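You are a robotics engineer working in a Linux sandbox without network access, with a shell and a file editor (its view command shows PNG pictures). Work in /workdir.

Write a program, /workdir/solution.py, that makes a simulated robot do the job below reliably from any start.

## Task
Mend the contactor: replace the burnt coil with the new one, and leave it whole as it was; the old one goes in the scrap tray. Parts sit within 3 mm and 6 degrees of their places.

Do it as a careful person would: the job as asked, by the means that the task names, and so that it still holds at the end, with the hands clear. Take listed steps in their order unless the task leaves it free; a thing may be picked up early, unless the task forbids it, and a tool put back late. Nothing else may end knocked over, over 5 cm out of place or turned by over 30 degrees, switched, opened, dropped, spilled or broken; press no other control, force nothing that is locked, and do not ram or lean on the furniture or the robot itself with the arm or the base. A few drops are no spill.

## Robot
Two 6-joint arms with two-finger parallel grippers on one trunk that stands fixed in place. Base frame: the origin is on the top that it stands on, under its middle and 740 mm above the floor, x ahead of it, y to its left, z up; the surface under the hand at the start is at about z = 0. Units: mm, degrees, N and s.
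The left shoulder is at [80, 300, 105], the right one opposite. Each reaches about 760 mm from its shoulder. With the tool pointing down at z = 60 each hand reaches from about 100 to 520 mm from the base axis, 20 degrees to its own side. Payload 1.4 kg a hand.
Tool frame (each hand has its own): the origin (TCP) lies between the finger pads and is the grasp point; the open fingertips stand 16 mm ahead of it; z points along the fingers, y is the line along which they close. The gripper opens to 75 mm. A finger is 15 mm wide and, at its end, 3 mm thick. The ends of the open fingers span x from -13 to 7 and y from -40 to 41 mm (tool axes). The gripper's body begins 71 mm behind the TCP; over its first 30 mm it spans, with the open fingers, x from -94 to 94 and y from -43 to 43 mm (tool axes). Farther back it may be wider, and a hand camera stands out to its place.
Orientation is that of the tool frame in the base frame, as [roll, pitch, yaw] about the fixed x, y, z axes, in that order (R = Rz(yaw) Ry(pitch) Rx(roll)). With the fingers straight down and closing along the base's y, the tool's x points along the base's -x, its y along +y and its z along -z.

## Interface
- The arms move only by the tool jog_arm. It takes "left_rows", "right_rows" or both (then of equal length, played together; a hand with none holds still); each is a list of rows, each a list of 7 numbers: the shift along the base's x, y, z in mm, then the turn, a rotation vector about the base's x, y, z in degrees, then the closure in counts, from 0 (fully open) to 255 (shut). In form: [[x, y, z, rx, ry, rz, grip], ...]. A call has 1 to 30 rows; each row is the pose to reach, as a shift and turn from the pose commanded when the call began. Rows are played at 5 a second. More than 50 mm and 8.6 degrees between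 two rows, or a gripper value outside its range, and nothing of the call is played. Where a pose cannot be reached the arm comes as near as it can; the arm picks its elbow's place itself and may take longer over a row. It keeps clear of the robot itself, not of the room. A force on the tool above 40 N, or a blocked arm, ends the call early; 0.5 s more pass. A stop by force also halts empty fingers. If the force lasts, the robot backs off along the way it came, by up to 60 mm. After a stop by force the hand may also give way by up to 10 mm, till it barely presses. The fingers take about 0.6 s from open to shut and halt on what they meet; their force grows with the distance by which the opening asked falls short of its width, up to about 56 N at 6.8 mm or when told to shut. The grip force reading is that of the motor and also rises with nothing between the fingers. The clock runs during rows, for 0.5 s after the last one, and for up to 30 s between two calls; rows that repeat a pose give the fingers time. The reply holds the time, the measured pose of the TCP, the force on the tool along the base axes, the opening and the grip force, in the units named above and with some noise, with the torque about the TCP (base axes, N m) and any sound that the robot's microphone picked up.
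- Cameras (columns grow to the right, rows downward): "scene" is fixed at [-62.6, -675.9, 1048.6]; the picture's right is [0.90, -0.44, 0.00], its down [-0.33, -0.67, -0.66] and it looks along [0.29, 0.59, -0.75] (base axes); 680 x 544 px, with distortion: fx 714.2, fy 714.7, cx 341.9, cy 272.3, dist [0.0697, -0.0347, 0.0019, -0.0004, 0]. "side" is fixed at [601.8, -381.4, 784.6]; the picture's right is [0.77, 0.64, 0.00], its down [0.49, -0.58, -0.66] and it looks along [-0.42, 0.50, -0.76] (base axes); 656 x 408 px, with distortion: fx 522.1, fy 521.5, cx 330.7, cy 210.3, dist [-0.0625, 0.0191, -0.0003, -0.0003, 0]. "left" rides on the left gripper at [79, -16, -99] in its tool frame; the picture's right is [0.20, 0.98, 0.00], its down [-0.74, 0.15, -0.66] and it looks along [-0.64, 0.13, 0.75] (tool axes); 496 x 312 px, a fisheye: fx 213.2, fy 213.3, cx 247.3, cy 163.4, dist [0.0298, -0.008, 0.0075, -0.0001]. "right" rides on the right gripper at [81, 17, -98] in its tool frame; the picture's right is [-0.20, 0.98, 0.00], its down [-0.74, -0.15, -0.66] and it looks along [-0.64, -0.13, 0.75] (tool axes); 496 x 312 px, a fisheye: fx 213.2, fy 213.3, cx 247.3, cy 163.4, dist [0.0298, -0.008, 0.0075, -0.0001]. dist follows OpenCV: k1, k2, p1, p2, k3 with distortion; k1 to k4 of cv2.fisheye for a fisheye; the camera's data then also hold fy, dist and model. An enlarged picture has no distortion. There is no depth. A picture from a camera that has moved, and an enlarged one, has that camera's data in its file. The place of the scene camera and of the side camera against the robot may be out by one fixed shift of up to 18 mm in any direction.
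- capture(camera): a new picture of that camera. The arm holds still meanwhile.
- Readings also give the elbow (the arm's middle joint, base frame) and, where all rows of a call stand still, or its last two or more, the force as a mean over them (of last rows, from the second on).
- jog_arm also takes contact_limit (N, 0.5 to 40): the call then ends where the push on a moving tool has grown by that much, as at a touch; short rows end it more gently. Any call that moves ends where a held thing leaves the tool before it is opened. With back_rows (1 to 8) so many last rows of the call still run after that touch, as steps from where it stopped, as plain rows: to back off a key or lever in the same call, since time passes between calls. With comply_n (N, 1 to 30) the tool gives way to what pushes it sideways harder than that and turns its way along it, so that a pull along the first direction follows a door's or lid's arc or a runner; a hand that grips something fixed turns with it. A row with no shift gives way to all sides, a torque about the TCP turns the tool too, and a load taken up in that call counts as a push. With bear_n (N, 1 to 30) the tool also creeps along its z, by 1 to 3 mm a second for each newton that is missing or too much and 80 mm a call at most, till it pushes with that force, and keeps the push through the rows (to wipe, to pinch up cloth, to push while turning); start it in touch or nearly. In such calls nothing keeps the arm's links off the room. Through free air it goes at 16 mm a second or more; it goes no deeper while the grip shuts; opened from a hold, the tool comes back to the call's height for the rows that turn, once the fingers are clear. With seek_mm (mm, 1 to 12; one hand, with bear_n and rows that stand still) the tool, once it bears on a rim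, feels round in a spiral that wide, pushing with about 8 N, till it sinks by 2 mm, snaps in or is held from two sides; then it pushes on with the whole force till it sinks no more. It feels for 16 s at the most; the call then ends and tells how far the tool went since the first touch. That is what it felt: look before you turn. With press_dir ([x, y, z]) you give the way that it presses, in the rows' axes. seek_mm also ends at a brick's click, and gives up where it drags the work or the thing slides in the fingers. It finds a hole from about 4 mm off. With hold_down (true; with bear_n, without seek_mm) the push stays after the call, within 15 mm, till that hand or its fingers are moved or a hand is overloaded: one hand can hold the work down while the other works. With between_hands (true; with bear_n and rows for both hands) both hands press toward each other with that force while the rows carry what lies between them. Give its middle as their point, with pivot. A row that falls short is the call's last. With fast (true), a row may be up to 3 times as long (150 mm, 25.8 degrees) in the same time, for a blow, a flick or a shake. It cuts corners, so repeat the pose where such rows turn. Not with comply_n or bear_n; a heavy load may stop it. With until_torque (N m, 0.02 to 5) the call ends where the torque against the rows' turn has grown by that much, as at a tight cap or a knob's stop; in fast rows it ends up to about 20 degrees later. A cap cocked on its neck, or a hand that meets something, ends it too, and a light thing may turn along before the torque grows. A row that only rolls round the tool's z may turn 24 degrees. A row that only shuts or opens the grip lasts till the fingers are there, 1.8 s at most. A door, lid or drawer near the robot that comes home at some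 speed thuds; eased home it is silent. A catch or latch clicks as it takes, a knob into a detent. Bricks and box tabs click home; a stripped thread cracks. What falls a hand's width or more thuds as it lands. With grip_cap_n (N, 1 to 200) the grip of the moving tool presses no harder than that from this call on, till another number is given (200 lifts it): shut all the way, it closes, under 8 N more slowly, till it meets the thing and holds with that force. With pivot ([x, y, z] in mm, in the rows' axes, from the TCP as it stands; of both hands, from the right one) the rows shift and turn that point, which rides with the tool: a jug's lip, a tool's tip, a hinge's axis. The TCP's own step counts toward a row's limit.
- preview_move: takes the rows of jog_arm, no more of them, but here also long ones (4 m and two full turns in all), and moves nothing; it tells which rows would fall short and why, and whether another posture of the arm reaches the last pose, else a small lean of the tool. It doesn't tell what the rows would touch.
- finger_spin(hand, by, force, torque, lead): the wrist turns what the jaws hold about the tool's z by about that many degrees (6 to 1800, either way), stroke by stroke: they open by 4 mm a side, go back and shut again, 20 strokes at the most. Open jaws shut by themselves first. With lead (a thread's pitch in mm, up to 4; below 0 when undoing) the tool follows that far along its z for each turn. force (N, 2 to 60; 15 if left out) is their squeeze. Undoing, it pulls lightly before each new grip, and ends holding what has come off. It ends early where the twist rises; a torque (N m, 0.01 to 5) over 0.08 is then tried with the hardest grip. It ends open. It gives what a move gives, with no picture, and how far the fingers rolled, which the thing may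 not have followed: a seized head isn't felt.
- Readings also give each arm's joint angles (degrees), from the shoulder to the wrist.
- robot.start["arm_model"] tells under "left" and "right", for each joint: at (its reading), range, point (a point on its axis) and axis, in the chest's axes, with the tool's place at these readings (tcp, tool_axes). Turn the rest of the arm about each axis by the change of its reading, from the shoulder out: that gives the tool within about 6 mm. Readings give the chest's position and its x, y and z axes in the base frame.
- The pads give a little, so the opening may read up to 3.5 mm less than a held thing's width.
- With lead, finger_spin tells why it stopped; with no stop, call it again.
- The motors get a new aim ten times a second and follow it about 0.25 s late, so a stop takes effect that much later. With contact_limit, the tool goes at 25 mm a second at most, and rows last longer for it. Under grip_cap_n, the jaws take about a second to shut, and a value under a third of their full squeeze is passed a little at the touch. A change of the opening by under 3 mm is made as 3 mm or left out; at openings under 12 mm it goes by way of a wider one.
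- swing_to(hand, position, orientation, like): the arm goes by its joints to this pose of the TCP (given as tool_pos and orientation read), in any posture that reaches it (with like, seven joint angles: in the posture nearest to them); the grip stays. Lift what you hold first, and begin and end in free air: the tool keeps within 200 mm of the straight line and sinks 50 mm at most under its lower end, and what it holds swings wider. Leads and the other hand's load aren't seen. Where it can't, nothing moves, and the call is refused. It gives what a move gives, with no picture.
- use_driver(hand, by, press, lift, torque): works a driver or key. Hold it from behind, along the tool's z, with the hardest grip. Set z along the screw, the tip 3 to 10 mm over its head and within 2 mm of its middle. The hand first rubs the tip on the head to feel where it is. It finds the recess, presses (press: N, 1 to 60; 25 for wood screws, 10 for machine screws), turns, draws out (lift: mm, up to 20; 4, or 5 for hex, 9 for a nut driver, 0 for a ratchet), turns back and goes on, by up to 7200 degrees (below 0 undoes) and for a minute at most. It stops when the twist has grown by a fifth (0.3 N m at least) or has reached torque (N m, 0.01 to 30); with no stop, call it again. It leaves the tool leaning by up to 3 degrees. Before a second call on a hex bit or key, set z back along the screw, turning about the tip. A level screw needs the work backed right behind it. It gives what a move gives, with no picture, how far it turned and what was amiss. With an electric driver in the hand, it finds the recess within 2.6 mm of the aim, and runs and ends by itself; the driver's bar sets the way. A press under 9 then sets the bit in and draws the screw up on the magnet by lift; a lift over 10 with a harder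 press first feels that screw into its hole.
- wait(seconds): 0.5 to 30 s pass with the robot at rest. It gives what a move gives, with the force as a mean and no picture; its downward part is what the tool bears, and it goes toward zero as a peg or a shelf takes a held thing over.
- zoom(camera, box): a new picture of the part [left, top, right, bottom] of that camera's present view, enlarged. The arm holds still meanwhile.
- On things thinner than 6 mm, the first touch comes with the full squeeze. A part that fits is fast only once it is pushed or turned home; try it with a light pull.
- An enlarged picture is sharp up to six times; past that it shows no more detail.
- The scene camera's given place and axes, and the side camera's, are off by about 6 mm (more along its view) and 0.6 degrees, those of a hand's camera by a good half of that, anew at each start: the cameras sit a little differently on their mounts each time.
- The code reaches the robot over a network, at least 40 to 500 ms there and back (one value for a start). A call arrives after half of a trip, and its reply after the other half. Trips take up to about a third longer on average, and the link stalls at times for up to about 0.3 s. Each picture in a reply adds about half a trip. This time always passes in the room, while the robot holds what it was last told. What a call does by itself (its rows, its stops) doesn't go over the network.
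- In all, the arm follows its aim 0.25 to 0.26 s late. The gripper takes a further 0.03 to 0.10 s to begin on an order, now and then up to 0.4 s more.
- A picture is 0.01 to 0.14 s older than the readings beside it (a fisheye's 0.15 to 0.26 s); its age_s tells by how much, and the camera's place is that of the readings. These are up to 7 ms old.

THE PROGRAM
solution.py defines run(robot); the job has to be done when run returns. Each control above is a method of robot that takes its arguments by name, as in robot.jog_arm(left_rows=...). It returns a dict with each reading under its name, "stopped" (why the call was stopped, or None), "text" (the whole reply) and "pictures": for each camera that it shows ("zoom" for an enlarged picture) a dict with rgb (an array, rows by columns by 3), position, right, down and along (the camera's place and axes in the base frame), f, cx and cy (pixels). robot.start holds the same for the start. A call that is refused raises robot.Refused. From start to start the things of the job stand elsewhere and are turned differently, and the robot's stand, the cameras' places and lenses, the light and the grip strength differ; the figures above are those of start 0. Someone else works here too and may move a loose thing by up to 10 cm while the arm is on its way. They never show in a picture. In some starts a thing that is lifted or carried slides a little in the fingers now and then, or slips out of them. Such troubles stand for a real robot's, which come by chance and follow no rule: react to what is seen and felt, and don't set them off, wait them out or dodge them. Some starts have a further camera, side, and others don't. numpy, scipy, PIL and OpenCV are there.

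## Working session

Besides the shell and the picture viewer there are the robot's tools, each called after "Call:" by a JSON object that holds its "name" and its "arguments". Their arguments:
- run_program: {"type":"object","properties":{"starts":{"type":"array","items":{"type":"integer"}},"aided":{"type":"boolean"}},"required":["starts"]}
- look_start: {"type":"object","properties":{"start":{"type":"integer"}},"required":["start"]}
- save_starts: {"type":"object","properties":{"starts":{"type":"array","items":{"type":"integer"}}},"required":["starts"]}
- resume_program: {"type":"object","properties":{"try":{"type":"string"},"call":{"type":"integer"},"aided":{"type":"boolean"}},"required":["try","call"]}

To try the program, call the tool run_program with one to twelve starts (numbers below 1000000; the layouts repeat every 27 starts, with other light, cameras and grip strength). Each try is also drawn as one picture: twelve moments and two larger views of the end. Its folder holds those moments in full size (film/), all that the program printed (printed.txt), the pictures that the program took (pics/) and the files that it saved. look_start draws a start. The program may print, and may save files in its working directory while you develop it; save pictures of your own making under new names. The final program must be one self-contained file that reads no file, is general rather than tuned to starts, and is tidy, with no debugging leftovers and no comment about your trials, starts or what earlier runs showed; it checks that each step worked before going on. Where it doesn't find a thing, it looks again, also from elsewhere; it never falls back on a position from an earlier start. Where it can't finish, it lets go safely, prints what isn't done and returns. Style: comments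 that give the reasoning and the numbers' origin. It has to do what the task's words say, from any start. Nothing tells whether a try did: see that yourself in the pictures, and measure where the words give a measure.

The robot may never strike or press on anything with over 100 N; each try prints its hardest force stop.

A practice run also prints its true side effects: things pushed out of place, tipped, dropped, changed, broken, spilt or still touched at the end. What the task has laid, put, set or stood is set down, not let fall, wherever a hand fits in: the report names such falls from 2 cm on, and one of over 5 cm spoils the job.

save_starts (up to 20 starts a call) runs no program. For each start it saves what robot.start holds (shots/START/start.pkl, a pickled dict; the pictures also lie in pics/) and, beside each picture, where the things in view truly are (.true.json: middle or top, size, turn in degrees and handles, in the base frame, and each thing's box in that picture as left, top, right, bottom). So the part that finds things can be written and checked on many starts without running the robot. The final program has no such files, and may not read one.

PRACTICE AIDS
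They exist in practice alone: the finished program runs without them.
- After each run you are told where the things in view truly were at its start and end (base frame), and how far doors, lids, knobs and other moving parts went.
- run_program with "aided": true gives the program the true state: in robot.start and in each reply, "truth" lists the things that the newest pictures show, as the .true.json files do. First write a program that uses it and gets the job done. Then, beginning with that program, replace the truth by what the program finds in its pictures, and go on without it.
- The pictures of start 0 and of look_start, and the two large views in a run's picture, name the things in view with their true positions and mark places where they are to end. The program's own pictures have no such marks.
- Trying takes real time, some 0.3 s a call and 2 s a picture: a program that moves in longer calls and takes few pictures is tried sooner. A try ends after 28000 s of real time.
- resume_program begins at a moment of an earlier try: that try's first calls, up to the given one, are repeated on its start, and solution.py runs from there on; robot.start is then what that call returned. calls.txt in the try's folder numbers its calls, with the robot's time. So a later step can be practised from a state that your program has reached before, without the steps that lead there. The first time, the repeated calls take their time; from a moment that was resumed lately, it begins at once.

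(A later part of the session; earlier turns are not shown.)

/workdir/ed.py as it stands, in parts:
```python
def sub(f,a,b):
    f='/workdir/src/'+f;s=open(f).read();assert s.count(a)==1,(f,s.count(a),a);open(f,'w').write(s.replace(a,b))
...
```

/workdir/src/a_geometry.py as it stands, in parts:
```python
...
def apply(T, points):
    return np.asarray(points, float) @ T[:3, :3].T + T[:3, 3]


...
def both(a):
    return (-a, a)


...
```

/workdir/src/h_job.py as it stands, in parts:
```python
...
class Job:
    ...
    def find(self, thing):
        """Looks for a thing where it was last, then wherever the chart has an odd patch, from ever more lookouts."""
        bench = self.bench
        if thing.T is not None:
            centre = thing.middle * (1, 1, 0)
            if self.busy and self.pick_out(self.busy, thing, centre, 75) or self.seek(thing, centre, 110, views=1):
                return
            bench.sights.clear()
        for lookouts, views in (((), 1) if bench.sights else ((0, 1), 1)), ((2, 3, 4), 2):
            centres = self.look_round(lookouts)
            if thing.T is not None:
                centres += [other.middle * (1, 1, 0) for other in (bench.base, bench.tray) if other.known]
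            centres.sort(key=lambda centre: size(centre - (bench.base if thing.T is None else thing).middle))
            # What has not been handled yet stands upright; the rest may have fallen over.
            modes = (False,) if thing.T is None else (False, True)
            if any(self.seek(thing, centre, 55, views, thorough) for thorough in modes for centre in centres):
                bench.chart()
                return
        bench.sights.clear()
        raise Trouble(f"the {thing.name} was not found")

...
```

```bash
cd /workdir && sed -n 292,330p src/h_job.py && cat src/f_bench.py
```

```text
        clear = bench.base.distance(apply(part.T, part.skin)).min() > 0 and not self.is_in(part, "tray")
        return clear and part.heights.min() < 7

    def way_round(self, part, place):
        """Where no grip brings the part towards its place: one that moves it, or what crowds it or its place, aside.

        First the chart is drawn anew, as a thing that has been pushed unnoticed is on it a second time.
        """
        bench = self.bench
        if len(self.rearranged) > 10:
            raise Trouble(f"no way is found for the {part.name}")
        others = [other for other in bench.parts if other is not part and self.is_in(other, "table")]
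        for thing in [bench.tray, *others]:
            thing.known = False
            self.find(thing)
        bench.sights.clear()
        self.look_round((0, 1))
        crowded = part, {"seat": bench.base, "tray": bench.tray}.get(place, part)
        gaps = {other: min(thing.distance(apply(other.T, other.skin)).min() for thing in crowded) for other in others}
        near = [other for other in sorted(others, key=gaps.get) if gaps[other] < 65]  # nearer than they would be put
        # None is moved a second time before a shove has been tried.
        aside = [which for which in [part, *near] if self.rearranged.count(which) <= self.rearranged.count("shove")]
        grip = self.planner.taking(dict.fromkeys([(part, place), *product(aside, ["table"])]))
        self.rearranged.append(grip[0] if grip else "shove")
        return grip

    def steer(self, hand, part, now, goal, tolerance):
        """Looks and corrects till now() is within tolerance of goal(); both are poses of this part.

        The joints stick and slip by some tenths of a millimetre, so this is a matter of trying till it fits.
        """
        for attempt in range(12):
            if not self.look(hand, None if hand.load else part, SEATED):
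                raise Trouble("the work is not seen")
            sideways, height = gap_between(part.shape, now(), goal())
            if sideways < tolerance * (1 + attempt / 8) and -1 - attempt / 8 < height < 1 + tolerance:
                return
            hand.nudge(goal() @ inv(now()) @ hand.tool, now()[:3, 3])
        raise Trouble("the hand does not settle")
# ----------------------------------------------------------------------------------------------
# The bench: what stands where, and how things are found on it.
# ----------------------------------------------------------------------------------------------

CELL = 4  # mm; the chart of the table covers what the hands can reach and the leaflet behind it
CELLS = np.stack(np.meshgrid(np.arange(70, 760, CELL), np.arange(-620, 620, CELL), [0.0], indexing="ij"), -1)[:, :, 0]
FIXED = (0.05, 0.05, 0.05, 0.02, 0.02, 0.02)  # freedom of the bolted base, in mm and degrees
SEATED = (1.5, 1.5, 1.5, 2, 2, 3)
STANDING = (4, 4, 0.7, 0.7, 0.7, 5)
LOOSE = (200, 200, 0.5, 0.3, 0.3, 90)  # anywhere on the table: it tells the hand its height and tilt, but no more
ASKEW = (200, 200, 50, 90, 90, 90)
PAD = np.array([-4.0, 0, 6])  # the middle of the pads' outer part, in the tool's frame


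class Thing:
    """Something on the table. Unless it is known, its pose T is only a guess; in a hand it has none."""

    def __init__(self, name, shape, T=None, bulk=None):
        self.name, self.shape, self.T, self.known = name, shape, T, T is not None
        self.bulk = bulk or [solid for solid in shape.solids if np.ptp(solid.points, axis=0).min() > 1]
        self.rests = [shift(-shape.middle[0], -shape.middle[1], 0)]  # how it may lie, its middle over the origin
        self.radius = size(shape.high - shape.low) / 2

    def put_at(self, T, known=True):
        self.T, self.known = T, known

    def distance(self, points):
        """No more than each point's distance from the thing, and negative inside it."""
        local = self.T[:3, :3].T @ points.reshape(-1, 3).T - (self.T[:3, 3] @ self.T[:3, :3])[:, None]
        gap = np.maximum(self.shape.low[:, None] - local, local - self.shape.high[:, None]).max(0)
        near = gap < 70
        if near.any():
            close = local[:, near].T
            gap[near] = np.min([solid.distance(close) for solid in self.bulk], axis=0)
        return gap.reshape(points.shape[:-1])

    @property
    def middle(self):
        return apply(self.T, self.shape.middle)

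    @property
    def heights(self):
        return apply(self.T, self.shape.hull)[:, 2]

    def grounded(self, turn):
        """The pose with this orientation that touches the table, its middle over the origin."""
        T = pose(turn[:3, :3]) @ shift(*-self.shape.middle)
        return raised(T, -apply(T, self.shape.hull)[:, 2].min())


# A way to hold a part: the line that the fingers close along, as a turn about its z (and a roll towards that),
# the part's width there, and the pads' height on it.
Hold = namedtuple("Hold", "turn width height cost roll", defaults=[0, 0])


class Part(Thing):
    """A loose part.

    seat is the height of its foot in the contactor, and entry how far above that it meets its guides.
    It is best gripped with the hand pitched forward by pitch. It is as good as before when turned by symmetry.
    """

    def __init__(self, name, shape, seat, entry, holds, pitch, force=60, symmetry=180):
        hull = Solid(shape.hull, MAT, outlined=False)
        super().__init__(name, shape, bulk=[hull])
        self.seat, self.entry, self.force, self.symmetry = seat, entry, force, symmetry
        self.round = not shape.solids
        ways = []
        for hold, back, tilt in product(holds, (0, 180), range(-180, 180, 5)):
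            grasp = raised(spin(hold.roll, 0, 0) @ aimed((0, 0, 0), tilt, hold.turn + back) @ shift(*-PAD), hold.height)
            fingers = apply(grasp, finger_points(hold.width + 1))
            if all(solid.distance(fingers).min() > -0.5 for solid in shape.solids):
                ways.append((grasp, hold.width, hold.cost + abs(tilt - pitch) / 10))
        self.grasps, self.widths, self.awkward = map(np.array, zip(*ways))
        steps = [np.linspace(a, b, int((b - a) / 10) + 2) for a, b in zip(shape.low, shape.high)]
        grid = np.stack(np.meshgrid(*steps), -1).reshape(-1, 3)
        self.skin = np.vstack([shape.hull, grid[(hull.distance(grid) < 1) & (hull.distance(grid) > -6)]])
        # It can lie on each face of its hull that its middle stands well over. The spring's two ends are alike.
        for normal in hull.planes[np.argsort(-np.abs(hull.planes[:, :3]).max(1)), :3]:
            turn = Rotation.align_vectors([(0, 0, -1), (1, 0.3, 0)], [normal, (1, 0.3, 0.1)], weights=[1e6, 1])[0]
            lie = self.grounded(turn.as_matrix())
            new = all(rest[2, :3] @ lie[2, :3] < 0.9 for rest in self.rests) and not (self.round and lean(lie) > 176)
            if new and self.footing(lie) > 0.8:
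                self.rests.append(lie)

    def footing(self, lie):
        """How far the part's middle is inside the edge of what it lies on."""
        corners = apply(lie, self.shape.hull)
        return -ConvexHull(corners[corners[:, 2] < 0.2, :2]).equations[:, 2].max()

    def like(self, T, other):
        """The pose T, turned about the part's axis to the other's heading as far as that leaves the part the same."""
        turn = heading(inv(T) @ other)
        return T @ spin(0, 0, turn if self.round else self.symmetry * round(turn / self.symmetry))

    def turn_over(self):
        """Takes it to lie end for end, in the same place."""
        middle = self.shape.middle
        self.T = self.T @ shift(*middle) @ spin(180, 0, 0) @ shift(*-middle)

    def toppling(self, lie):
        """Slants from which it drops onto this lie when let go: 0.65 of the way to where it would fall over."""
        corners = apply(lie, self.shape.hull)
        foot, height = corners[corners[:, 2] < 0.1], apply(lie, self.shape.middle)[2]
        ways = [v / size(v) for v in np.vstack([lie[:3, :3].T, -lie[:3, :3].T]) * (1, 1, 0) if size(v) > 0.8]
        return [self.grounded(spin(*0.65 * np.degrees(np.arctan2((foot @ v).max(), height)) * np.cross(UP, v)) @ lie)
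                for v in ways]


def unlike(seen, colour):
    """0 for pixels of this colour, 1 for clearly different ones. Shade counts for little, hue for much."""
    shade = np.log((seen.sum(-1) + 30) / (np.sum(colour, -1) + 30))
    return 1 - np.exp(-((hue(seen) - hue(np.asarray(colour, float))) ** 2).sum(-1) / 0.07 ** 2 - (shade / 0.9) ** 2)


def patches(mask, least=4):
    """The connected patches of a mask of the chart that are so many cells wide, each as the points of its cells."""
    wide = cv2.morphologyEx(mask.astype(np.uint8), cv2.MORPH_OPEN, np.ones((least, least)))
    count, labels = cv2.connectedComponents(wide)
    return [CELLS[labels == k] for k in range(1, count)]


def box_about(centre, radius, height):
    return np.array([(centre[0] + radius * np.cos(a), centre[1] + radius * np.sin(a), z)
                     for a in np.radians(np.arange(0, 360, 45)) for z in (0, height)])


class Bench:
    def __init__(self):
        # Entries: the core's top is 26 mm over the coil's seat, the coil's ring 3 mm high, the carrier's
        # middle leg 14 mm long and the cover's guide walls 40 mm high. The pads' heights keep the fingertips
        # over the base's rim and the coil's ring. The wrist can only lift the cover clear when pitched by
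        # 20 degrees or more. The costly holds are for a part that has fallen over. A harder squeeze than
        # 20 N can shoot the round spring out of the fingers.
        coil = [Hold(0, 46, 19.5), Hold(90, 38, 19.5)]
        coil += [Hold(hold.turn, hold.width, 28 - hold.height, cost=5, roll=180) for hold in coil]
        spring = [Hold(turn, 30, 17) for turn in range(0, 180, 15)] + [Hold(0, 20, 10, cost=10, roll=90)]
        self.old = Part("burnt coil", OLD_COIL, 20, 26, coil, 20)
        self.new = Part("new coil", NEW_COIL, 20, 26, coil, 20)
        self.spring = Part("spring", SPRING, 48, 3, spring, 15, force=20, symmetry=15)
        self.carrier = Part("carrier", CARRIER, 54, 14, [Hold(0, 40, 31), Hold(90, 62, 14, cost=5)], 15, symmetry=360)
        self.cover = Part("cover", COVER, 24, 40, [Hold(0, 56, 55), Hold(90, 45, 80, cost=5)], 20, symmetry=360)
        self.parts = [self.old, self.new, self.spring, self.carrier, self.cover]
        self.base, self.tray = Thing("base", BASE), Thing("scrap tray", TRAY)
        # The chart gives the leaflet's place to about 8 mm, so it gets that much more room.
        self.leaflet = Thing("leaflet", Shape([Solid(LEAFLET.hull * (1.08, 1.04, 1.02), WHITE, False)]))
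        self.stand = Thing("robot", STAND, np.eye(4))
        self.things = [self.base, self.tray, self.leaflet, self.stand, *self.parts]
        self.clutter = []  # whatever else stands on the table
        self.sights = []  # wide views, each with the hand's mat colour and what that hand had before its camera
        self.bare = np.zeros(CELLS.shape[:2], bool)
        self.marks = None  # the print on the cover's top, as first seen

    def seat(self, part):
        return self.base.T @ shift(0, 0, part.seat)

    def standing(self, but=None):
        return [thing for thing in self.things + self.clutter if thing.T is not None and thing is not but]

    def scene(self, but=None):
        return [(thing.shape, thing.T) for thing in self.things if thing.known and thing is not but]

    def clearance(self, points, but=None):
        return np.min([thing.distance(points) for thing in self.standing(but)], axis=0)

    # -- the chart

    def glance(self, hand):
        self.sights.append((hand.capture(), hand.mat, hand.in_front()))

    def colours(self, view, mat, height=0):
        """The colour that a view shows at each cell, in the light that makes the mat look as listed."""
        X = apply(inv(view.T), CELLS + (0, 0, height))
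        uv = view.pixels(X).astype(np.float32)
        return cv2.remap(view.smooth, uv[..., 0], uv[..., 1], cv2.INTER_LINEAR) * (MAT / mat), view.shows(X), X

    def yellow_patches(self, height):
        """Yellow things in the newest sight, as they would lie at this height."""
        seen, shown, _ = self.colours(*self.sights[-1][:2], height)
        red, green, blue = np.moveaxis(seen, -1, 0)
        yellow = shown & (green > 1.7 * blue + 10) & (np.abs(red / (green + 1) - 1.15) < 0.3)
        return patches(cv2.morphologyEx(yellow.astype(np.uint8), cv2.MORPH_CLOSE, np.ones((3, 3))), least=1)

    def judge(self, view, mat, in_front):
        """The cells that a sight shows as mat, those that no known thing comes near hiding, and its dark spots."""
        seen, shown, X = self.colours(view, mat)
        hidden = np.zeros_like(shown)
        scene = in_front + [(shape, inv(view.T) @ T) for shape, T in self.scene()]
        hidden[shown] = trace(scene, X[shown] / X[shown][:, 2:])[3] >= 0
        light = np.clip(seen.mean(-1), 0, 255).astype(np.uint8)
        like_mat = (np.linalg.norm(hue(seen) - hue(np.array(MAT)), axis=-1) < 0.04) & (light > 0.4 * np.mean(MAT))
        clear = shown & (cv2.dilate(hidden.astype(np.uint8), np.ones((5, 5))) == 0)
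        # Shadows are wide and soft, while the spring is a small dark spot of almost the mat's hue.
        return shown & ~hidden & like_mat, clear, clear & (light < 0.8 * cv2.medianBlur(light, 17))

    def chart(self):
        """Marks the bare mat. Returns the middles of the patches that neither it nor a known thing accounts for."""
        mat, clear, dark = np.sum([self.judge(*sight) for sight in self.sights], axis=0)
        self.bare = (mat > 0) & (dark <= 0.55 * clear)
        # A larger patch is the table's edge, and a farther one is out of the hands' way.
        found = [patch for patch in patches((clear > 0) & ~self.bare)
                 if np.ptp(patch, axis=0).max() < 260 and patch[:, 0].min() < 560]
        # What is not known is taken as 55 mm high, and as a little wider than it shows.
        lumps = [np.vstack([patch + corner for corner in box_about((0, 0), 10, 55)]) for patch in found]
        self.clutter = [Thing("something", Shape([Solid(lump, GREY, False)]), np.eye(4)) for lump in lumps]
        return [patch.mean(0) for patch in found]

    def strike_out(self, centre, radius):
        self.bare &= np.linalg.norm(CELLS[..., :2] - centre[:2], axis=-1) > radius

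    def still_bare(self, hand, centre, radius):
        """Whether the mat is free there, as far as the hand can see past its load."""
        mat, clear, _ = self.judge(hand.capture(), hand.mat, hand.in_front())
        return not patches(clear & ~mat & (np.linalg.norm(CELLS[..., :2] - centre[:2], axis=-1) < radius))

    def place_leaflet(self):
        """Its foot is a rectangle without bare mat inside and with much of it along the front and the ends."""
        best, middle = 0, np.array(self.bare.shape[::-1]) / 2
        depth, length = (int(side / CELL) for side in (LEAFLET.high - LEAFLET.low)[:2])
        for angle in range(-40, 41):
            M = cv2.getRotationMatrix2D(tuple(middle), -angle, 1)
            bare = cv2.warpAffine(self.bare.astype(np.float32), M, self.bare.shape[::-1])
            inner, outer = (cv2.boxFilter(bare, -1, (length + 2 * band, depth + 2 * band), normalize=False,
                                          borderType=cv2.BORDER_CONSTANT) for band in (0, 3))
            score = outer - 2 * inner
            if score.max() > best:
                row, column = np.unravel_index(score.argmax(), score.shape)
                column, row = cv2.invertAffineTransform(M) @ (column, row, 1)
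                best = score.max()
                self.leaflet.put_at(shift(*(CELLS[0, 0] + (CELL * row, CELL * column, 0))) @ spin(0, 0, angle))

    # -- single things

    def cover_turn(self, hand, T):
        """The half turn, or none, that puts the cover's pose T right; only its terminal marks tell the ends apart.

        Their picture matches the first one by about 0.95 the same way round, and by 0.77 the other way.
        """
        top = apply(T, np.stack(np.meshgrid(np.linspace(-22, 22, 111), np.linspace(-27, 27, 136), [89]), -1)[:, :, 0])
        view = hand.zoom(top.reshape(-1, 3))
        uv = view.pixels(apply(inv(view.T), top)).astype(np.float32)
        light = cv2.remap(view.smooth[..., 1], uv[..., 0], uv[..., 1], cv2.INTER_LINEAR) + 1
        ink = np.minimum(cv2.GaussianBlur(light, (0, 0), 1) / cv2.GaussianBlur(light, (0, 0), 5), 1)
        ink[:, 32:-32] = 1  # the window in the middle is the same either way
        if self.marks is None:
            self.marks = ink[4:-4, 4:-4]  # which leaves 1.6 mm to slide
        same, other = (cv2.matchTemplate(np.rot90(ink, k).copy(), self.marks, cv2.TM_CCOEFF_NORMED).max()
                       for k in (0, 2))
        return spin(0, 0, 180 * (other > max(same + 0.05, 0.7)))

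    def coil_reversed(self, hand):
        """Whether the new coil is seen to lie the other way round than it was fitted; its edges hardly tell.

        Only the flange with the ring has brass terminals. Their blue is 0.3 of their red, and the flange's 0.9.
        """
        view = hand.zoom(apply(self.new.T, NEW_COIL.hull))
        T = inv(view.T) @ self.new.T
        facing = -T[:3, 2] @ T[:3, 3] / size(T[:3, 3])  # above 0 where that flange is towards the camera
        X = apply(T, [(x, y, 28 * (facing > 0)) for x in (-2, 0, 2) for y in (-20.3, 20.3)])
        scene = hand.in_front() + [(shape, inv(view.T) @ place) for shape, place in self.scene(but=self.new)]
        uv = view.pixels(X[trace(scene, X / X[:, 2:])[0] > X[:, 2]])
        red, _, blue = view.smooth[tuple(np.rint(uv[view.inside(uv)]).astype(int).T[::-1])].T
        return abs(facing) > 0.35 and len(red) > 3 and (np.sum(blue < 0.6 * red) > 1) != (facing > 0)

    def measure(self, hand, view, thing, T, freedom, seen=None):
        """Fits a thing near the pose T.

        A wrong turn of the spring about its axis misplaces it by up to 3 mm and yet fits fairly. So twelve
        are tried, and the present one has a start of eight edge points, which is about the scatter.
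        """
        turns = [spin(0, 0, turn) for turn in range(0, 360 if thing is self.spring else 1, 30)]
        fits = [hand.measure(view, thing.shape, T @ turn, freedom, self.scene(but=thing),
                             None if seen is None else seen @ turn) for turn in turns]
        return max(fits, key=lambda fit: fit.closeness + 8 / (fit.count + 1) * (fit is fits[0]))

    def lies(self, thing, centre):
        """Lists of the ways in which a thing may lie near a point, likeliest first, each with its freedom."""
        def headed(rests, step):
            return [spin(0, 0, turn) @ rest for rest in rests for turn in range(0, 360, step)]
        yield headed(thing.rests[:1], 15), LOOSE
        if isinstance(thing, Part) and thing.T is not None:
            # It may have come down on the contactor, at any height and tilted a little.
            near = size((centre - self.base.middle)[:2]) < 150
            tilts = (0, 0), (20, 0), (-20, 0), (0, 20), (0, -20)
            slants = [spin(x, y, z) @ thing.T for x, y in tilts for z in (-25, 0, 25)]
            yield [raised(thing.grounded(T), z) for T in slants for z in range(0, 101 if near else 1, 16)], ASKEW
            yield headed(thing.rests[1:], 20), ASKEW
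            if near:
                yield [raised(T, z) for T in headed(thing.rests, 30) for z in (20, 42, 64)], ASKEW

    def can_lie(self, thing, T):
        """Whether a thing could stay in this pose, give or take 10 mm. The leaflet's drawings fit only in mid-air."""
        if not isinstance(thing, Part):
            return True
        skin = apply(T, thing.skin)
        if skin[:, 2].min() < -10 or self.leaflet.distance(skin).min() < -20:
            return False
        gaps = [other.distance(skin) for other in self.things if other.T is not None and other is not thing]
        props = skin[np.min(gaps, axis=0) < 10] - apply(T, thing.shape.middle)
        # Off the table, what it touches must lie on all sides of its middle.
        return skin[:, 2].min() < 10 or len(props) > 0 and (props @ box_about((0, 0), 1, 0).T).max(0).min() > -5

    def recognise(self, hand, thing, centre, reach, lists):
        """Looks for a thing within reach of a point, in these lies. Returns a fit, or None.

        Its picture in each lie is slid over a close view; the best few matches are then fitted.
        """
        n, others = 124, self.scene(but=thing)
        top = max(thing.shape.high[2], 0 if thing.T is None else thing.heights.max())
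        view = hand.zoom(box_about(centre, reach + 0.7 * thing.radius, top))
        seen = cv2.resize(view.smooth, (n, n), interpolation=cv2.INTER_AREA) * (MAT / hand.mat)
        grid = np.stack(np.meshgrid(np.arange(n), np.arange(n)), -1).reshape(-1, 2)
        uv = (grid + 0.5) * view.rgb.shape[1::-1] / n - 0.5
        rays = view.rays(uv)
        depth, behind, _, _ = trace([(shape, inv(view.T) @ T) for shape, T in others] + hand.in_front(), rays)
        # For each pixel: how high up the known thing is that it shows, and how ill that explains its colour.
        cover = view.T[2, 3] + np.minimum(depth, 1e4) * np.minimum(rays @ view.T[2, :3], -1e-3)
        unexplained = unlike(seen, behind.reshape(n, n, 3))

        @lru_cache(maxsize=None)
        def gain(colour, height):
            """What each pixel gains by this colour; 0.2 is allowed for the perspective, which changes as it slides."""
            return ((unexplained - unlike(seen, colour) + 0.2) * (cover.reshape(n, n) < height)).astype(np.float32)

        def match(lie):
            middle = np.r_[centre[:2], apply(lie, thing.shape.middle)[2]]
            anchor = np.abs(uv - view.pixels(apply(inv(view.T), middle))).sum(1).argmin()
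            places = view.on_level(uv, middle[2])
            _, colours, _, hit = trace([(thing.shape, inv(view.T) @ shift(*centre[:2], 0) @ lie)], rays)
            score = np.zeros((n, n))
            for colour in map(tuple, np.unique(colours[hit == 0], axis=0)):
                mask = ((colours == colour).all(1) & (hit == 0)).reshape(n, n).astype(np.float32)
                score += cv2.filter2D(gain(WIRES if colour == STEEL else colour, round(middle[2]) + 8), -1, mask,
                                      anchor=(int(anchor % n), int(anchor // n)), borderType=cv2.BORDER_CONSTANT)
            score = np.where(np.linalg.norm(places - middle, axis=1) < reach, score.ravel(), 0)
            return score.max() * (score.max() > 0.1 * (hit == 0).sum()), shift(*places[score.argmax(), :2], 0) @ lie

        def candidates():
            # A part that has slid down into the contactor shows too little to be matched, so its way is tried first.
            if isinstance(thing, Part) and thing.T is not None and size((thing.middle - self.base.T[:3, 3])[:2]) < 40:
                yield [raised(thing.like(self.seat(thing), thing.T), z) for z in range(0, thing.entry + 4, 4)], SEATED
            for lies, freedom in lists:
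                count = max(8, len(lies) // 6) if freedom is ASKEW else 4  # a box looks much the same on any side
                matches = sorted(map(match, lies), key=lambda found: -found[0])[:count]
                yield [T for score, T in matches if score > 0], freedom
        # The carrier's iron mirrors the mat, which hides a quarter of its edges when it lies on its side or back.
        best, needed = None, SURE - 0.05 * (thing is self.carrier)
        for places, freedom in candidates():
            fits = [hand.measure(view, thing.shape, T, freedom, others) for T in places]
            fit = max((fit for fit in fits if self.can_lie(thing, fit.place)), key=lambda fit: fit.merit, default=None)
            if fit and fit.quality > GOOD:
                close = hand.zoom(apply(hand.camera @ fit.T, thing.shape.hull))
                for _ in range(2):
                    fit = self.measure(hand, close, thing, fit.place, freedom, seen=fit.T)
                if fit.quality > needed and self.can_lie(thing, fit.place) and fit.beats(best):
                    best = fit
            if best and best.quality > CERTAIN:
                break
        return best
```

```bash
cd /workdir && sed -n 1,113p src/b_models.py && cat v/devsol.py && cat v/drill.py | tail -30 && cat t94.py
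```

```text
# ----------------------------------------------------------------------------------------------
# The things of the job. Sizes are measured from enlarged pictures of the parts (to about 0.3 mm);
# colours are how they look in even light. Each part's origin is the middle of its foot, z up, and
# x runs as in the contactor, whose fault label lies towards -x.
# ----------------------------------------------------------------------------------------------

MAT = (105, 150, 185)
PLATE, YELLOW, BLACK, GREY, WHITE = (205, 205, 205), (225, 205, 60), (58, 58, 62), (160, 168, 178), (235, 235, 232)
IRON, RED, COPPER, BLUE, FINGER = (85, 95, 105), (215, 65, 60), (175, 85, 35), (60, 80, 220), (70, 70, 72)
STEEL, TAB = (140, 144, 148), (150, 35, 15)  # the carrier's copper tabs mirror its red block
WIRES = (78, 96, 108)  # the spring from afar, where its wire, its shade and the mat run together
PRINT = 0.05  # a label is a very thin solid
TRAY_FLOOR = 5


def base_solids():
    """The bolted plate with the housing's lower half: rim, two guide walls, the fixed core."""
    solids = [block((-75, 60), both(65), (0, 8), PLATE, top=1.5),
              block((-70, -52), both(40), (8, 8 + PRINT), YELLOW),
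              block(both(41.7), both(27.5), (8, 20), BLACK),
              block(both(6), both(10), (20, 46), IRON, top=1.5)]
    for s in (-1, 1):
        solids += [block(side(s, 39, 42), both(28), (20, 24), BLACK),
                   block(both(39), side(s, 25, 28), (20, 24), BLACK),
                   block(side(s, 32.5, 38.5), both(24.5), (20, 64), BLACK, top=2),
                   block(side(s, 24, 31), both(10), (20, 46), IRON)]
        solids += [block(side(s, 26, 32.5), side(t, 10.6, 14.6), (20, 64), BLACK, top=1.4) for t in (-1, 1)]
    return solids


def cover_solids():
    solids = [block(both(42), both(28), (0, 70), GREY, top=0.8),
              block(both(22.5), both(28), (70, 89), WHITE, top=0.8),
              block(both(5.5), both(8), (89, 89 + PRINT), BLACK)]
    for s in (-1, 1):
        solids += [block(side(s, 42, 42 + PRINT), (y - 5, y + 5), (52, 60), BLACK) for y in (-17, 0, 17)]
        solids += [disc(s * 32.5, y, 5.75, (70, 70 + PRINT), BLACK) for y in (-17, 0, 17)]
        solids += [block(both(28), side(s, 28, 28 + PRINT), (23.5, 55.5), PLATE)]
    return solids


def carrier_solids():
    solids = [block(both(31), both(9.5), (14, 22.8), IRON),
              block(both(5.5), both(9.5), (0, 14), IRON, foot=2),
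              block(both(16), both(20), (14.3, 46), RED, top=1.5, foot=1.5),
              block(both(3.5), both(5.8), (46, 50), BLUE, top=0.5)]
    for s in (-1, 1):
        solids += [block(side(s, 24, 31), both(9.5), (0, 14), IRON, foot=1.5)]
        for y in (-13.5, 0, 13.5):
            solids += [block(side(s, 16, 27), (y - 4, y + 4), (31, 32.2), TAB), disc(s * 22.7, y, 3, (29.2, 31), PLATE)]
    return solids


def coil_solids(bobbin, winding, label, terminal):
    a = np.radians(np.arange(25) * 15)
    solids = [block(both(19), both(23), z, bobbin) for z in ((0, 3), (25, 28))]
    solids += [Solid([(s * (12.1 + 6.5 * np.cos(t)), r * (15.2 + 6.5 * np.sin(t)), z)
                      for s in (-1, 1) for r in (-1, 1) for t in a[:7:2] for z in (3, 25)], winding)]
    solids += [block(both(6.6), both(10.6), z, 0.45 * np.array(bobbin)) for z in ((28, 28 + PRINT), (-PRINT, 0))]
    solids += [Solid([(r * np.cos(t), r * np.sin(t), z) for t in a[k:k + 2] for r in (16, 18.2) for z in (28, 31)],
                     bobbin) for k in range(24)]
    for s in (-1, 1):
        solids += [block(side(s, 18.6, 18.6 + PRINT), both(10), (9, 20), label),
                   block(both(4), side(s, 18.2, 22), (28, 28.3), terminal)]
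    return solids


def tray_solids():
    solids = [block(both(66), both(51), (0, TRAY_FLOOR), YELLOW)]
    for s in (-1, 1):
        solids += [block(side(s, 66, 70), both(55), (0, 35), YELLOW), block(both(66), side(s, 51, 55), (0, 35), YELLOW)]
    return solids


@lru_cache(maxsize=None)
def finger_shape(width):
    """Both fingers in the tool's frame at this opening. The pad's end runs from x = -7.5 to 4.6."""
    def section(s, z, thick):
        k, pad = (16 - z) / 51, width / 2 + 0.03 * (16 - z)
        front, back = 4.6 + 2.3 * k, -7.5 - 40.3 * k
        return [(front, s * pad, z), (back, s * pad, z), (front, s * (pad + thick), z),
                (back / 2, s * (pad + thick / 2), z)]
    solids = [Solid(section(s, *a) + section(s, *b), FINGER) for s in (-1, 1)
              for a, b in (((16, 3.6), (-10, 6.3)), ((-10, 6.3), (-45, 18.1)))]
    for s in (-1, 1):
        root = section(s, -45, 18.1) + section(s, -55, 23) + section(s, -66, 20)
        heel = [(-98, s * (width / 2 + y), z) for y in (2, 23) for z in (-52, -66)]
        solids += [Solid(root, FINGER), Solid([p for p in root if p[0] < 0] + heel, FINGER)]
    solids.append(block((-94, 0), both(45), (-101, -66), FINGER, outlined=False))
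    return Shape(solids, keep=lambda p: (p[:, 2] > -36) & (np.abs(p[:, 2] + 10) > 0.01))


@lru_cache(maxsize=None)
def finger_points(width):
    """Points along the fingers' edges, every 4 mm towards the tips and every 12 mm at the roots."""
    points = Shape(finger_shape(width).solids, step=4).points
    return points[(points[:, 2] > -44) | (np.arange(len(points)) % 3 == 0)]


BASE = Shape(base_solids())
COVER = Shape(cover_solids())
CARRIER = Shape(carrier_solids())
NEW_COIL = Shape(coil_solids(WHITE, COPPER, YELLOW, (200, 165, 60)))
OLD_COIL = Shape(coil_solids((115, 80, 58), (55, 52, 52), (175, 120, 55), BLACK))
SPRING = Helix(13.8, 0.95, 20, 5, 0.7, STEEL)
TRAY = Shape(tray_solids(), step=3)
WHOLE = Shape(BASE.solids + [solid.placed(shift(0, 0, 24)) for solid in COVER.solids])
LEAFLET = Shape([Solid([(x, y, z) for x, z in ((-97, 0), (97, 0), (30, 265)) for y in both(210)], WHITE, False)])
# The robot's own mast and the plates under its arms, with 10 mm to spare.
STAND = Shape([disc(0, 0, 58, (0, 90), BLACK), disc(0, 0, 40, (90, 900), BLACK)]
              + [block((10, 110), side(s, 190, 410), (0, 20), BLACK) for s in (-1, 1)], step=100)


import sys;sys.path.insert(0,'/workdir')
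from dev2 import *
def run(robot):
    spy=Spy(robot)
    try: Job(spy).run()
    except End: print('CUT by the dev watchdog')
    finally: spy.dump();log('real',time.time()-spy.t0,'cpu',time.process_time())
import sys;sys.path.insert(0,'/workdir')
from dev2 import *
import zlib
def hook(robot):
    rng=np.random.default_rng(zlib.crc32(robot.start['text'].encode())+SEED)
    name=rng.choice(WHICH);nth=[int(rng.integers(2)) if name in('cover','carrier','spring') else 0];frac=rng.uniform(0.15,0.7)
    carry=Job.carry
    def c(self,hand,q):
        if hand.load.name==name:
            nth[0]-=1
            if nth[0]==-1:
                path=self.planner.route(hand,q);hand.follow(path[:int(frac*len(path))+1],14)
                log('!! DRILL drop',name,untwist(hand.tool@hand.hold).round());print('DRILL drop',name,(hand.tool@hand.hold)[:3,3].round())
                hand.grip=int(255*(1-min((hand.width+12)/75,1)));hand.play([hand.command]*3);hand.grip=255;hand.play([hand.command]*8)
                raise Trouble('drill')
        return carry(self,hand,q)
    Job.carry=c;return carry
def run(robot):
    spy=Spy(robot);LIMIT[:]=[1100,2600];carry=hook(robot)
    try: Job(spy).run()
    except End: print('CUT by the dev watchdog')
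    finally: Job.carry=carry;spy.dump();log('real',time.time()-spy.t0,'cpu',time.process_time())
SEED=1;WHICH=['carrier']*3+['cover']*2+['spring','new coil']
from dev2 import *
sys.path.insert(0,'v');import drill
d=sys.argv[1];KEEP[0]=len(sys.argv)>3
rb=Replay(d,until=int(sys.argv[2]));drill.hook(rb);j=Job(rb)
try: j.run()
except End: print('ended at',N[0])
b=j.bench
for t in b.standing(): print(t.name,t.known,untwist(t.T).round(),t.middle.round())
pickle.dump(([(t.T,t.known) for t in b.things],b.bare,b.clutter,[(h.error,h.arm.limits,h.mount) for h in j.hands]),open(f'v/state{d[-3:]}.pkl','wb'))
chartpic(b,f'v/chart{d[-3:]}.png')
if KEEP[0]: pickle.dump([f for f in FITS if f['name']==sys.argv[3]],open(d+'/fits.pkl','wb'))
```

```bash
cd /workdir && cat src/g_planner.py
```

```text
# ----------------------------------------------------------------------------------------------
# Planning: which hand, which grasp, where to set a part down, and the way there.
# ----------------------------------------------------------------------------------------------

FREE_AIR = 12  # mm between a hand, or its load, and anything else before it may leave its upright path
SPARE = 1.5  # mm and degrees that a plan keeps in reserve, as a part never sits in the fingers quite as planned
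CRUISE = 48  # mm over the table in between: that clears the tray and the coils wherever they have been moved
HEADINGS = range(0, 360, 30)  # in which a part may be set down
SHOVE = 60  # mm by which a part that cannot be gripped is pushed: half of the gripper's width, and some to spare

# The upright path to a grasp: how far the hand must rise from it, empty and loaded, and how wide it can open.
Column = namedtuple("Column", "empty loaded opening")
# Where a part may go: poses, their costs, and a test of a pose's index that is too slow to make for all.
Goals = namedtuple("Goals", "place poses costs suits", defaults=[lambda k: True])


def hand_balls(side):
    """Centres and radii of balls that fill the gripper's body, the camera on its stick and the wrist."""
    return np.array([(x, y, -77, 10) for x in range(-88, 3, 18) for y in (-38, -13, 13, 38)]
                    + [(x, y, -96, 20) for x in (-76, -44, -12) for y in (-26, 26)]
                    + [(30, -5 * side, -92, 12), (55, -11 * side, -95, 12), (79, -16 * side, -99, 20)]
                    + [(-44, 0, z, 45) for z in (-130, -170, -210, -250)], float)


class Planner:
    def __init__(self, bench, hands):
        self.bench, self.hands = bench, hands
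        self.random = np.random.default_rng(0)
        self.mishaps = []  # where the tool was at each trouble since a part last got to its place

    def room(self, points, but=None):
        """Each point's distance from the table and the things."""
        return np.minimum(self.bench.clearance(points, but), points[..., 2])

    def body_room(self, hand, q):
        """For each posture, the least distance of hand and forearm from the things and the waiting arm."""
        balls = hand_balls(hand.side)
        forearm = carried(twist(hand.error[:6]) @ hand.arm.links(q)[2], np.linspace(*hand.arm.points[2:4], 6))
        centres = np.concatenate([carried(hand.tool_at(q), balls[:, :3]), forearm], axis=1)
        # The waiting arm takes up two corners of the table: one for its foot and elbow, one for its hand.
        waiting = np.min([np.maximum(centres[..., 0] - x, y + hand.side * centres[..., 1])
                          for x, y in ((140, 200), (200, 335))], axis=0)
        return (np.minimum(self.room(centres), waiting) - np.r_[balls[:, 3], [50] * 6]).min(1)

    def strain(self, hand, tools, spare):
        """What these poses cost: nearness to a joint's limit, a stretched or folded elbow, a joint turned far."""
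        q = hand.joints_for(tools)
        slack, elbow = hand.slack(q), q[..., 2]
        cost = (np.maximum(10 - slack, 0) / 3 + np.maximum(80 - elbow, 0) / 7 + np.maximum(elbow - 115, 0) / 5
                + np.maximum(q[..., 0] - 55, 0) / 8 + (q[..., 5] / 60) ** 2 + ((q[..., 4] - 90) / 40) ** 2)
        # The next plan should not be the one that has just failed: not within 40 mm and 20 degrees of it.
        for T in self.mishaps:
            apart = ((tools - T) ** 2 * (4, 4, 4, 40.0 ** -2)).sum((1, 2))
            cost += 8 * np.exp(-apart) + self.random.random(cost.shape)
        return np.where(slack > 1.5 + spare, cost, np.inf)

    def column(self, hand, part, T, grasp, width, spare):
        """The Column for this grasp of the part at T; None where it is blocked or out of reach."""
        lifts = np.arange(0, 135, 5)
        tools = np.array([raised(T @ grasp, lift) for lift in lifts])
        tools = tools[:np.cumprod(np.isfinite(self.strain(hand, tools, spare))).sum()]
        if len(tools) < 3:
            return None
        was, part.T = part.T, T
        try:
            body = self.body_room(hand, hand.joints_for(tools))
            if body[0] < 2 + 2 * spare:
                return None
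            shut, load = (self.room(carried(tools, points), part).min(1)
                          for points in (finger_points(round(width)), apply(inv(grasp), part.skin)))
            # 10 mm free on each side of the part, or less where something stands near.
            for opening in (round(min(width + gap, FULL_OPENING)) for gap in (20, 13, 8)):
                wide = self.room(carried(tools, finger_points(opening)), part).min(1)
                span = np.vstack([np.linspace((0, -opening / 2, 16), (0, opening / 2, 16), 9), finger_points(opening)])
                over = part.distance(carried(tools, span)).min(1)
                tops = [np.min(rooms, axis=0) >= FREE_AIR for rooms in ((body, wide, over), (body, shut, load))]
                way = slice(0, max(top.argmax() for top in tops) + 1)
                if (all(top.any() for top in tops) and body[way].min() >= 2 + 2 * spare
                        and min(wide[way].min(), shut[way].min()) >= 0.8 + spare / 2):
                    return Column(*(lifts[top.argmax()] for top in tops), opening)
        finally:
            part.T = was
        return None

    @staticmethod
    def downward(part, T):
        """Indices of the grasps that come from above, within 55 degrees, close about level and end over its foot."""
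        tools = T @ part.grasps
        over = tools[:, 2] @ (-1.5, 0, 16, 1) > apply(T, part.shape.hull)[:, 2].min() + 3
        return np.flatnonzero((tools[:, 2, 2] < -0.57) & (np.abs(tools[:, 2, 1]) < 0.57) & over)

    def spots(self, part):
        """Places of bare mat with room for the part and the fingers, and what each costs."""
        bench, radius = self.bench, size((part.shape.high - part.shape.low)[:2]) / 2
        bare = CELL * cv2.distanceTransform(np.pad(bench.bare, 1).astype(np.uint8), cv2.DIST_L2, 5)[1:-1, 1:-1]
        points = CELLS[::6, ::6][(bare[::6, ::6] > radius + 12) & (CELLS[::6, ::6, 0] < 520)]
        gap = bench.clearance(points + (0, 0, 4), but=part) - radius
        offset = apply(inv(bench.base.T), points)
        # Close by, but not crowded, and not where the camera hangs while a hand is in the contactor.
        cost = (np.linalg.norm(offset, axis=1) / 60 + np.maximum(80 - gap, 0) / 12
                + 4 * ((np.abs(offset[:, 1]) < 90) & (offset[:, 0] > -220)) + np.maximum(offset[:, 0] - 30, 0) / 30)
        return points[gap > 25], cost[gap > 25]

    def goals(self, part, place, lies):
        """Goals for the part in its seat, or in one of these lies in the tray or on the table."""
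        if place == "seat":
            turns = np.arange(0, 360, part.symmetry)
            # Even the round spring goes back as it was, where that is no trouble.
            return Goals(place, np.array([self.bench.seat(part) @ spin(0, 0, turn) for turn in turns]),
                         part.round * np.minimum(turns, 360 - turns) / 20)
        if place == "tray":
            points, costs = apply(self.bench.tray.T, [(x, 0, TRAY_FLOOR) for x in (0, 30, -30)]), np.array([0, 3, 3])
        else:
            points, costs = self.spots(part)
        headed = np.array([spin(0, 0, turn) @ lie for lie in lies for turn in HEADINGS])
        poses = np.tile(headed, (len(points), 1, 1))
        poses[:, :3, 3] += np.repeat(points, len(headed), axis=0)
        return Goals(place, poses, np.repeat(costs, len(headed)))

    def destination(self, hand, part, grasp, width, goals, spare):
        """The cheapest of these goals that the hand reaches with this grasp, as (cost, pose, column), or None."""
        possible = np.flatnonzero(np.isfinite(goals.costs) & (goals.poses[:, 2] @ grasp[:, 2] < -0.57))
        if len(possible):
            costs = goals.costs[possible] + self.strain(hand, goals.poses[possible] @ grasp, spare)
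            for k in np.argsort(costs)[:min(np.isfinite(costs).sum(), 30)]:
                T = goals.poses[possible[k]]
                column = goals.suits(possible[k]) and self.column(hand, part, T, grasp, width, spare)
                if column:
                    return costs[k] + (width + 20 - column.opening) / 4, T, column
        return None

    def stops(self, part, rests, onward, slanted=False):
        """Goals on the table, in these rests, from which one new grasp takes the part to the onward goals."""
        settled, grips, strains = self.goals(part, "table", rests), [], []
        for hand, rest in product(self.hands, rests):
            for k in self.random.permutation(self.downward(part, rest))[:60 // len(rests)]:
                if self.destination(hand, part, part.grasps[k], part.widths[k], onward, SPARE):
                    grips.append((hand, part.grasps[k], part.widths[k]))
                    strains.append(self.strain(hand, settled.poses @ part.grasps[k], SPARE) + part.awkward[k])
        strains = np.array(strains + [np.full(len(settled.poses), np.inf)])
        lies = [(lie, k) for k, rest in enumerate(rests) for lie in [rest] + slanted * part.toppling(rest)]
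        released = self.goals(part, "table", [lie for lie, _ in lies])
        # For each released pose, the index of the one in which it settles.
        ends = np.arange(len(settled.poses)).reshape(-1, len(rests), len(HEADINGS))[:, [k for _, k in lies]].ravel()

        @lru_cache(maxsize=None)
        def suits(k):
            return any(self.column(grips[j][0], part, settled.poses[k], *grips[j][1:], SPARE)
                       for j in np.argsort(strains[:, k])[:6] if np.isfinite(strains[j, k]))
        return Goals("table", released.poses, released.costs + strains.min(0)[ends], lambda k: suits(ends[k]))

    def stages(self, part, T, place):
        """Where a part that lies as in T may go next, best first: to its place, or to a stop on the way."""
        upright, lie = part.rests[:1], max(part.rests, key=lambda rest: rest[2, :3] @ T[2, :3])
        final = self.goals(part, place, upright)
        yield final
        if lean(T) < 45:
            if place != "table":
                yield self.stops(part, upright, final)
            return
        # A fallen part is stood up by quarter turns, after a stop that gives it the heading for that.
        # The hand reaches farther when it leans, so spots come first from which the part can also be taken upright.
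        for aim in dict.fromkeys((place, "table")) if lean(T) <= 120 else ():
            yield self.stops(part, upright, self.goals(part, aim, upright), slanted=True)
        standing = self.goals(part, "table", upright + part.toppling(upright[0]))
        yield standing
        if place == "tray":
            yield self.goals(part, place, [lie])
        if lean(T) > 120:
            # From its head it goes by way of a side; not the carrier's corners, which have under 2 mm of footing.
            sides = [rest for rest in part.rests if 60 < lean(rest) < 120 and part.footing(rest) > 2.5]
            standing = self.stops(part, sides, standing, slanted=True)
            yield standing
        yield self.stops(part, [lie], standing)
        if 120 < lean(lie) < 170:  # aslant, it may offer no grasp for that turn till it is set right on its head
            yield self.stops(part, [max(part.rests, key=lean)], standing)

    def best_grip(self, part, place, spare):
        """The hand and grasp with which the part comes nearest to its place, as (hand, grasp, width, column)."""
        usable = self.downward(part, part.T)
        choices = [(cost + part.awkward[k], hand, part.grasps[k], part.widths[k]) for hand in self.hands
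                   for k, cost in zip(usable, self.strain(hand, part.T @ part.grasps[usable], spare)) if cost < np.inf]
        choices.sort(key=lambda choice: choice[0])

        @lru_cache(maxsize=None)
        def column(k):
            return self.column(choices[k][1], part, part.T, *choices[k][2:], spare)
        for goals in self.stages(part, part.T, place) if any(map(column, range(len(choices)))) else ():
            found = []
            for k, (cost, hand, grasp, width) in enumerate(choices[:200]):
                end = column(k) and self.destination(hand, part, grasp, width, goals, spare)
                if end:
                    found.append((cost + end[0] + (width + 20 - column(k).opening) / 4, k))
                if len(found) == 8:
                    break
            if found:
                k = min(found)[1]
                return *choices[k][1:], column(k)
        return None

    def taking(self, moves):
        """The first of these moves, each (part, place), that can be made: the part with its best grip, or None."""
        for (part, place), spare in product(moves, (SPARE, 0.3)):
            grip = self.best_grip(part, place, spare)
            if grip:
                return part, *grip
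        return None

    def ways_out(self, part):
        """Directions in which the part can slide towards a free spot; first those that bring it most room."""
        skin, (x, y, _), rooms = apply(part.T, part.skin), (self.spots(part)[0] - part.middle).T, {}
        for turn in np.unique(np.round(np.degrees(np.arctan2(y, x)) / 15) % 24) * 15:
            way = apply(spin(0, 0, turn), (1, 0, 0))
            room = self.bench.clearance(skin + np.linspace(0, SHOVE * way, 11)[:, None], part).min(1)
            if room.min() > min(room[0], 3) - 2:
                rooms[tuple(way)] = min(room[-1], 40) - size(part.middle + SHOVE * way - self.bench.base.middle) / 10
        return np.array(sorted(rooms, key=rooms.get, reverse=True))

    def shoving(self, part):
        """How to push the part out into the open, as (hand, pose behind it, rise over that, shift), or None.

        The fingertips push towards its middle, so that it does not spin, and as low as they can: over the
        table, over the contactor's plate or, though that may tip it, over the tray's rim.
        """
        fingers, lifts = finger_points(NARROW), np.arange(0, 135, 5)
        slants = [aimed((0, 0, 0), pitch, yaw) @ spin(roll, 0, 0) @ shift(0, 0, -fingers[:, 2].max())
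                  for pitch, yaw, roll in product((0, 15, 30, 45), range(-120, 121, 30), (0, 25, -25))]
        slants = np.array([raised(T, -apply(T, fingers)[:, 2].min()) for T in slants])

        def room(hand, tools, but=None):
            tips, body = self.room(carried(tools, fingers), but).min(1), self.body_room(hand, hand.joints_for(tools))
            return np.where(np.isfinite(self.strain(hand, tools, SPARE)), np.minimum(tips, body), 0)
        heights = [height for height in (7, 15, 40) if height < part.heights.max() - 4]
        for height, way, back, hand in product(heights, self.ways_out(part), (15, 25), self.hands):
            behind = part.middle - np.outer(np.arange(80), way)
            start = behind[(part.distance(behind) > back).argmax()]
            starts, push = shift(*start[:2], height) @ slants, shift(*(SHOVE + back - 8) * way)
            costs = self.strain(hand, starts, SPARE) + self.strain(hand, push @ starts, SPARE)
            for start in starts[np.argsort(costs)[:np.isfinite(costs).sum()]]:
                if room(hand, start[None])[0] > 3 and room(hand, line(start, push @ start), part).min() > 3:
                    over = room(hand, np.array([raised(start, lift) for lift in lifts]))
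                    top = (over >= FREE_AIR).argmax()
                    if top and over[:top].min() > 3:
                        return hand, start, lifts[top], push
        return None

    def leaving(self, hand, place):
        """Where the hand takes its load, as (place, pose, column)."""
        part = hand.load
        stages = [self.stages(part, hand.tool @ hand.hold, aim) for aim in dict.fromkeys((place, "table"))]
        # One that has turned too far in the fingers for all that is laid down in any way.
        for goals in chain(*stages, [self.goals(part, "table", part.rests)]):
            end = self.destination(hand, part, inv(hand.hold), hand.width, goals, 0)
            if end:
                return goals.place, *end[1:]
        raise Trouble(f"there is no place for the {part.name}")

    def lacking(self, hand):
        """How far a hand must still rise to be in free air, give or take what its readings are off by."""
        lifts = np.arange(0, 135, 3)
        room = self.room(carried(np.array([raised(hand.tool, lift) for lift in lifts]), hand.skin)).min(1)
        return lifts[(room > FREE_AIR - 4).argmax()]

    def route(self, hand, goal):
        """Joint angles along a free way to these; with less room to spare only where there is no other."""
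        points = hand.skin

        def measure(q):
            tools = hand.tool_at(q)
            X = carried(tools, points)
            return tools[:, :3, 3], np.minimum(self.room(X).min(1), self.body_room(hand, q)), X[..., 2].min(1)
        ends = np.array([hand.q, goal])
        ends_at, ends_room, ends_low = measure(ends)
        for comfort in (1, 0.5, 0):
            def free(q):
                """Away from both ends the way keeps 25 mm of room, as the arm cuts corners, and its height."""
                at, room, low = measure(q)
                away = comfort * np.linalg.norm(at[:, None] - ends_at, axis=2)
                aside = comfort * np.linalg.norm((at[:, None] - ends_at)[..., :2], axis=2)
                least_room = np.minimum((np.minimum(ends_room, FREE_AIR) - 2 + away / 5).min(1), 10 + 15 * comfort)
                least_low = np.minimum((ends_low - 3 + aside).min(1), comfort * np.clip(ends_low[1] - 3, CRUISE, 100))
                return (room >= least_room) & (low >= least_low)
            path = self.search(hand, ends, free)
            if path is not None:
                return path
        raise Trouble("no free way")

    @staticmethod
    def search(hand, ends, free):
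        """A short and low path between two postures, or None.

        Postures above and beside the direct way are the nodes of a graph. Its shortest path is checked,
        and blocked legs are struck out till one is free.
        """
        def leg(a, b):
            """1.5 degrees of a joint move the tool by about 10 mm."""
            return np.linspace(a, b, int(np.abs(b - a).max() / 1.5) + 2)[1:]
        if free(leg(*ends)).all():
            return leg(*ends)
        direct = hand.tool_at(np.linspace(*ends, 7))
        rises = np.array([0, 20, 40, 60, 80, 105, 135, 170, 220])
        heights = np.r_[direct[:, 2, 3].min() + rises, direct[[0, -1], 2, 3] + 15]
        offsets = [(0, 0), (60, 0), (-60, 0), (0, 60), (0, -60), (-60, 100 * hand.side)]
        tools = np.array([shift(x, y, z - T[2, 3]) @ T for T in direct for z in heights for x, y in offsets])
        q = hand.within_limits(np.vstack([ends, hand.joints_for(tools)]), 2)
        nodes = np.vstack([ends, q[free(q)]])
        at = hand.tool_at(nodes)[:, :3, 3]
        length = np.linalg.norm(at[:, None] - at, axis=2) + np.linalg.norm(nodes[:, None] - nodes, axis=2)
        # What is carried high falls far if it slips. Legs join neighbours only, so that most of them are free.
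        cost = 10 + length * (1 + (at[:, None, 2] + at[:, 2]) / 300)
        cost[length > 60 + length[0, 1] / 4] = np.inf
        checked = set()
        for _ in range(200):
            towards_goal, way = dijkstra(cost, indices=1, return_predecessors=True)[1], [0]
            if towards_goal[0] < 0:
                break
            while way[-1] != 1:
                way.append(towards_goal[way[-1]])
            for a, b in set(zip(way, way[1:])) - checked:
                if free(leg(nodes[a], nodes[b])).all():
                    checked.add((a, b))
                else:
                    cost[a, b] = cost[b, a] = np.inf
            if checked.issuperset(zip(way, way[1:])):
                return np.vstack([leg(nodes[a], nodes[b]) for a, b in zip(way, way[1:])])
        return None
```

```bash
cd /workdir && cat > e45.py <<'EOF'
from ed import *
sub('h_job.py','''            if thing.T is not None:
                centres += [other.middle * (1, 1, 0) for other in (bench.base, bench.tray) if other.known]
''','''            if thing.T is not None:
                # A patch does not show next to the table's edge, nor in or against the larger things.
                centres += [other.middle * (1, 1, 0) for other in (thing, bench.base, bench.tray) if other.T is not None]
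                centres += list(apply(bench.leaflet.T, [(-80, y, 0) for y in both(235)]))
''')
sub('h_job.py','''            thing.known = False
            self.find(thing)
        bench.sights.clear()
''','''            thing.known = False
            with suppress(Trouble):  # one that is too far out to be made out is looked at closely when it is taken
                self.find(thing)
            thing.known = True
        bench.sights.clear()
''')
EOF
python3 e45.py; sed -n 1,45p src/a_geometry.py; cat ed.py; cat build.py
```

```text
"""Mends the contactor: takes off cover, carrier and spring, puts the burnt coil into the scrap tray and the
new one in its place, and builds the rest up again in the leaflet's order till the cover snaps on.

The parts go into their guides with about a millimetre of play, while the arms' readings are off by ten times
that. So everything is measured with the hand cameras, by fitting the known shapes' edges to enlarged pictures,
and each part is steered to its place with the work and the part in the same picture.

There is no fixed sequence of moves. Each round looks at where the parts were last seen and takes or puts the
one that is due, so a part that has slipped or been moved is searched for and then treated like any other.
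"""

import re
from collections import namedtuple
from functools import lru_cache
from itertools import chain, product

import cv2
import numpy as np
from numpy.linalg import inv
from scipy.sparse.csgraph import dijkstra
from scipy.spatial import ConvexHull
from scipy.spatial.transform import Rotation


# ----------------------------------------------------------------------------------------------
# Poses are 4 x 4 matrices, in mm; angles are in degrees.
# ----------------------------------------------------------------------------------------------

UP = np.array([0.0, 0, 1])


def pose(R=np.eye(3), p=(0, 0, 0)):
    T = np.eye(4)
    T[:3, :3], T[:3, 3] = R, p
    return T


def shift(x, y, z):
    return pose(p=(x, y, z))


def spin(x, y, z):
    """The turn by a rotation vector."""
    return pose(Rotation.from_rotvec([x, y, z], degrees=True).as_matrix())

def sub(f,a,b):
    f='/workdir/src/'+f;s=open(f).read();assert s.count(a)==1,(f,s.count(a),a);open(f,'w').write(s.replace(a,b))
def cut(f,a,b,new):
    """replaces from marker a up to marker b"""
    f='/workdir/src/'+f;s=open(f).read();assert s.count(a)==1,(f,s.count(a),a);i=s.index(a);j=s.index(b,i+1) if b else len(s);open(f,'w').write(s[:i]+new+s[j:])
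import glob,sys
txt=''.join(open(f).read() for f in sorted(glob.glob('/workdir/src/*.py')))
open('/workdir/lib.py','w').write(txt)
if len(sys.argv)>1: open('/workdir/solution.py','w').write(txt.rstrip()+'\n')
```

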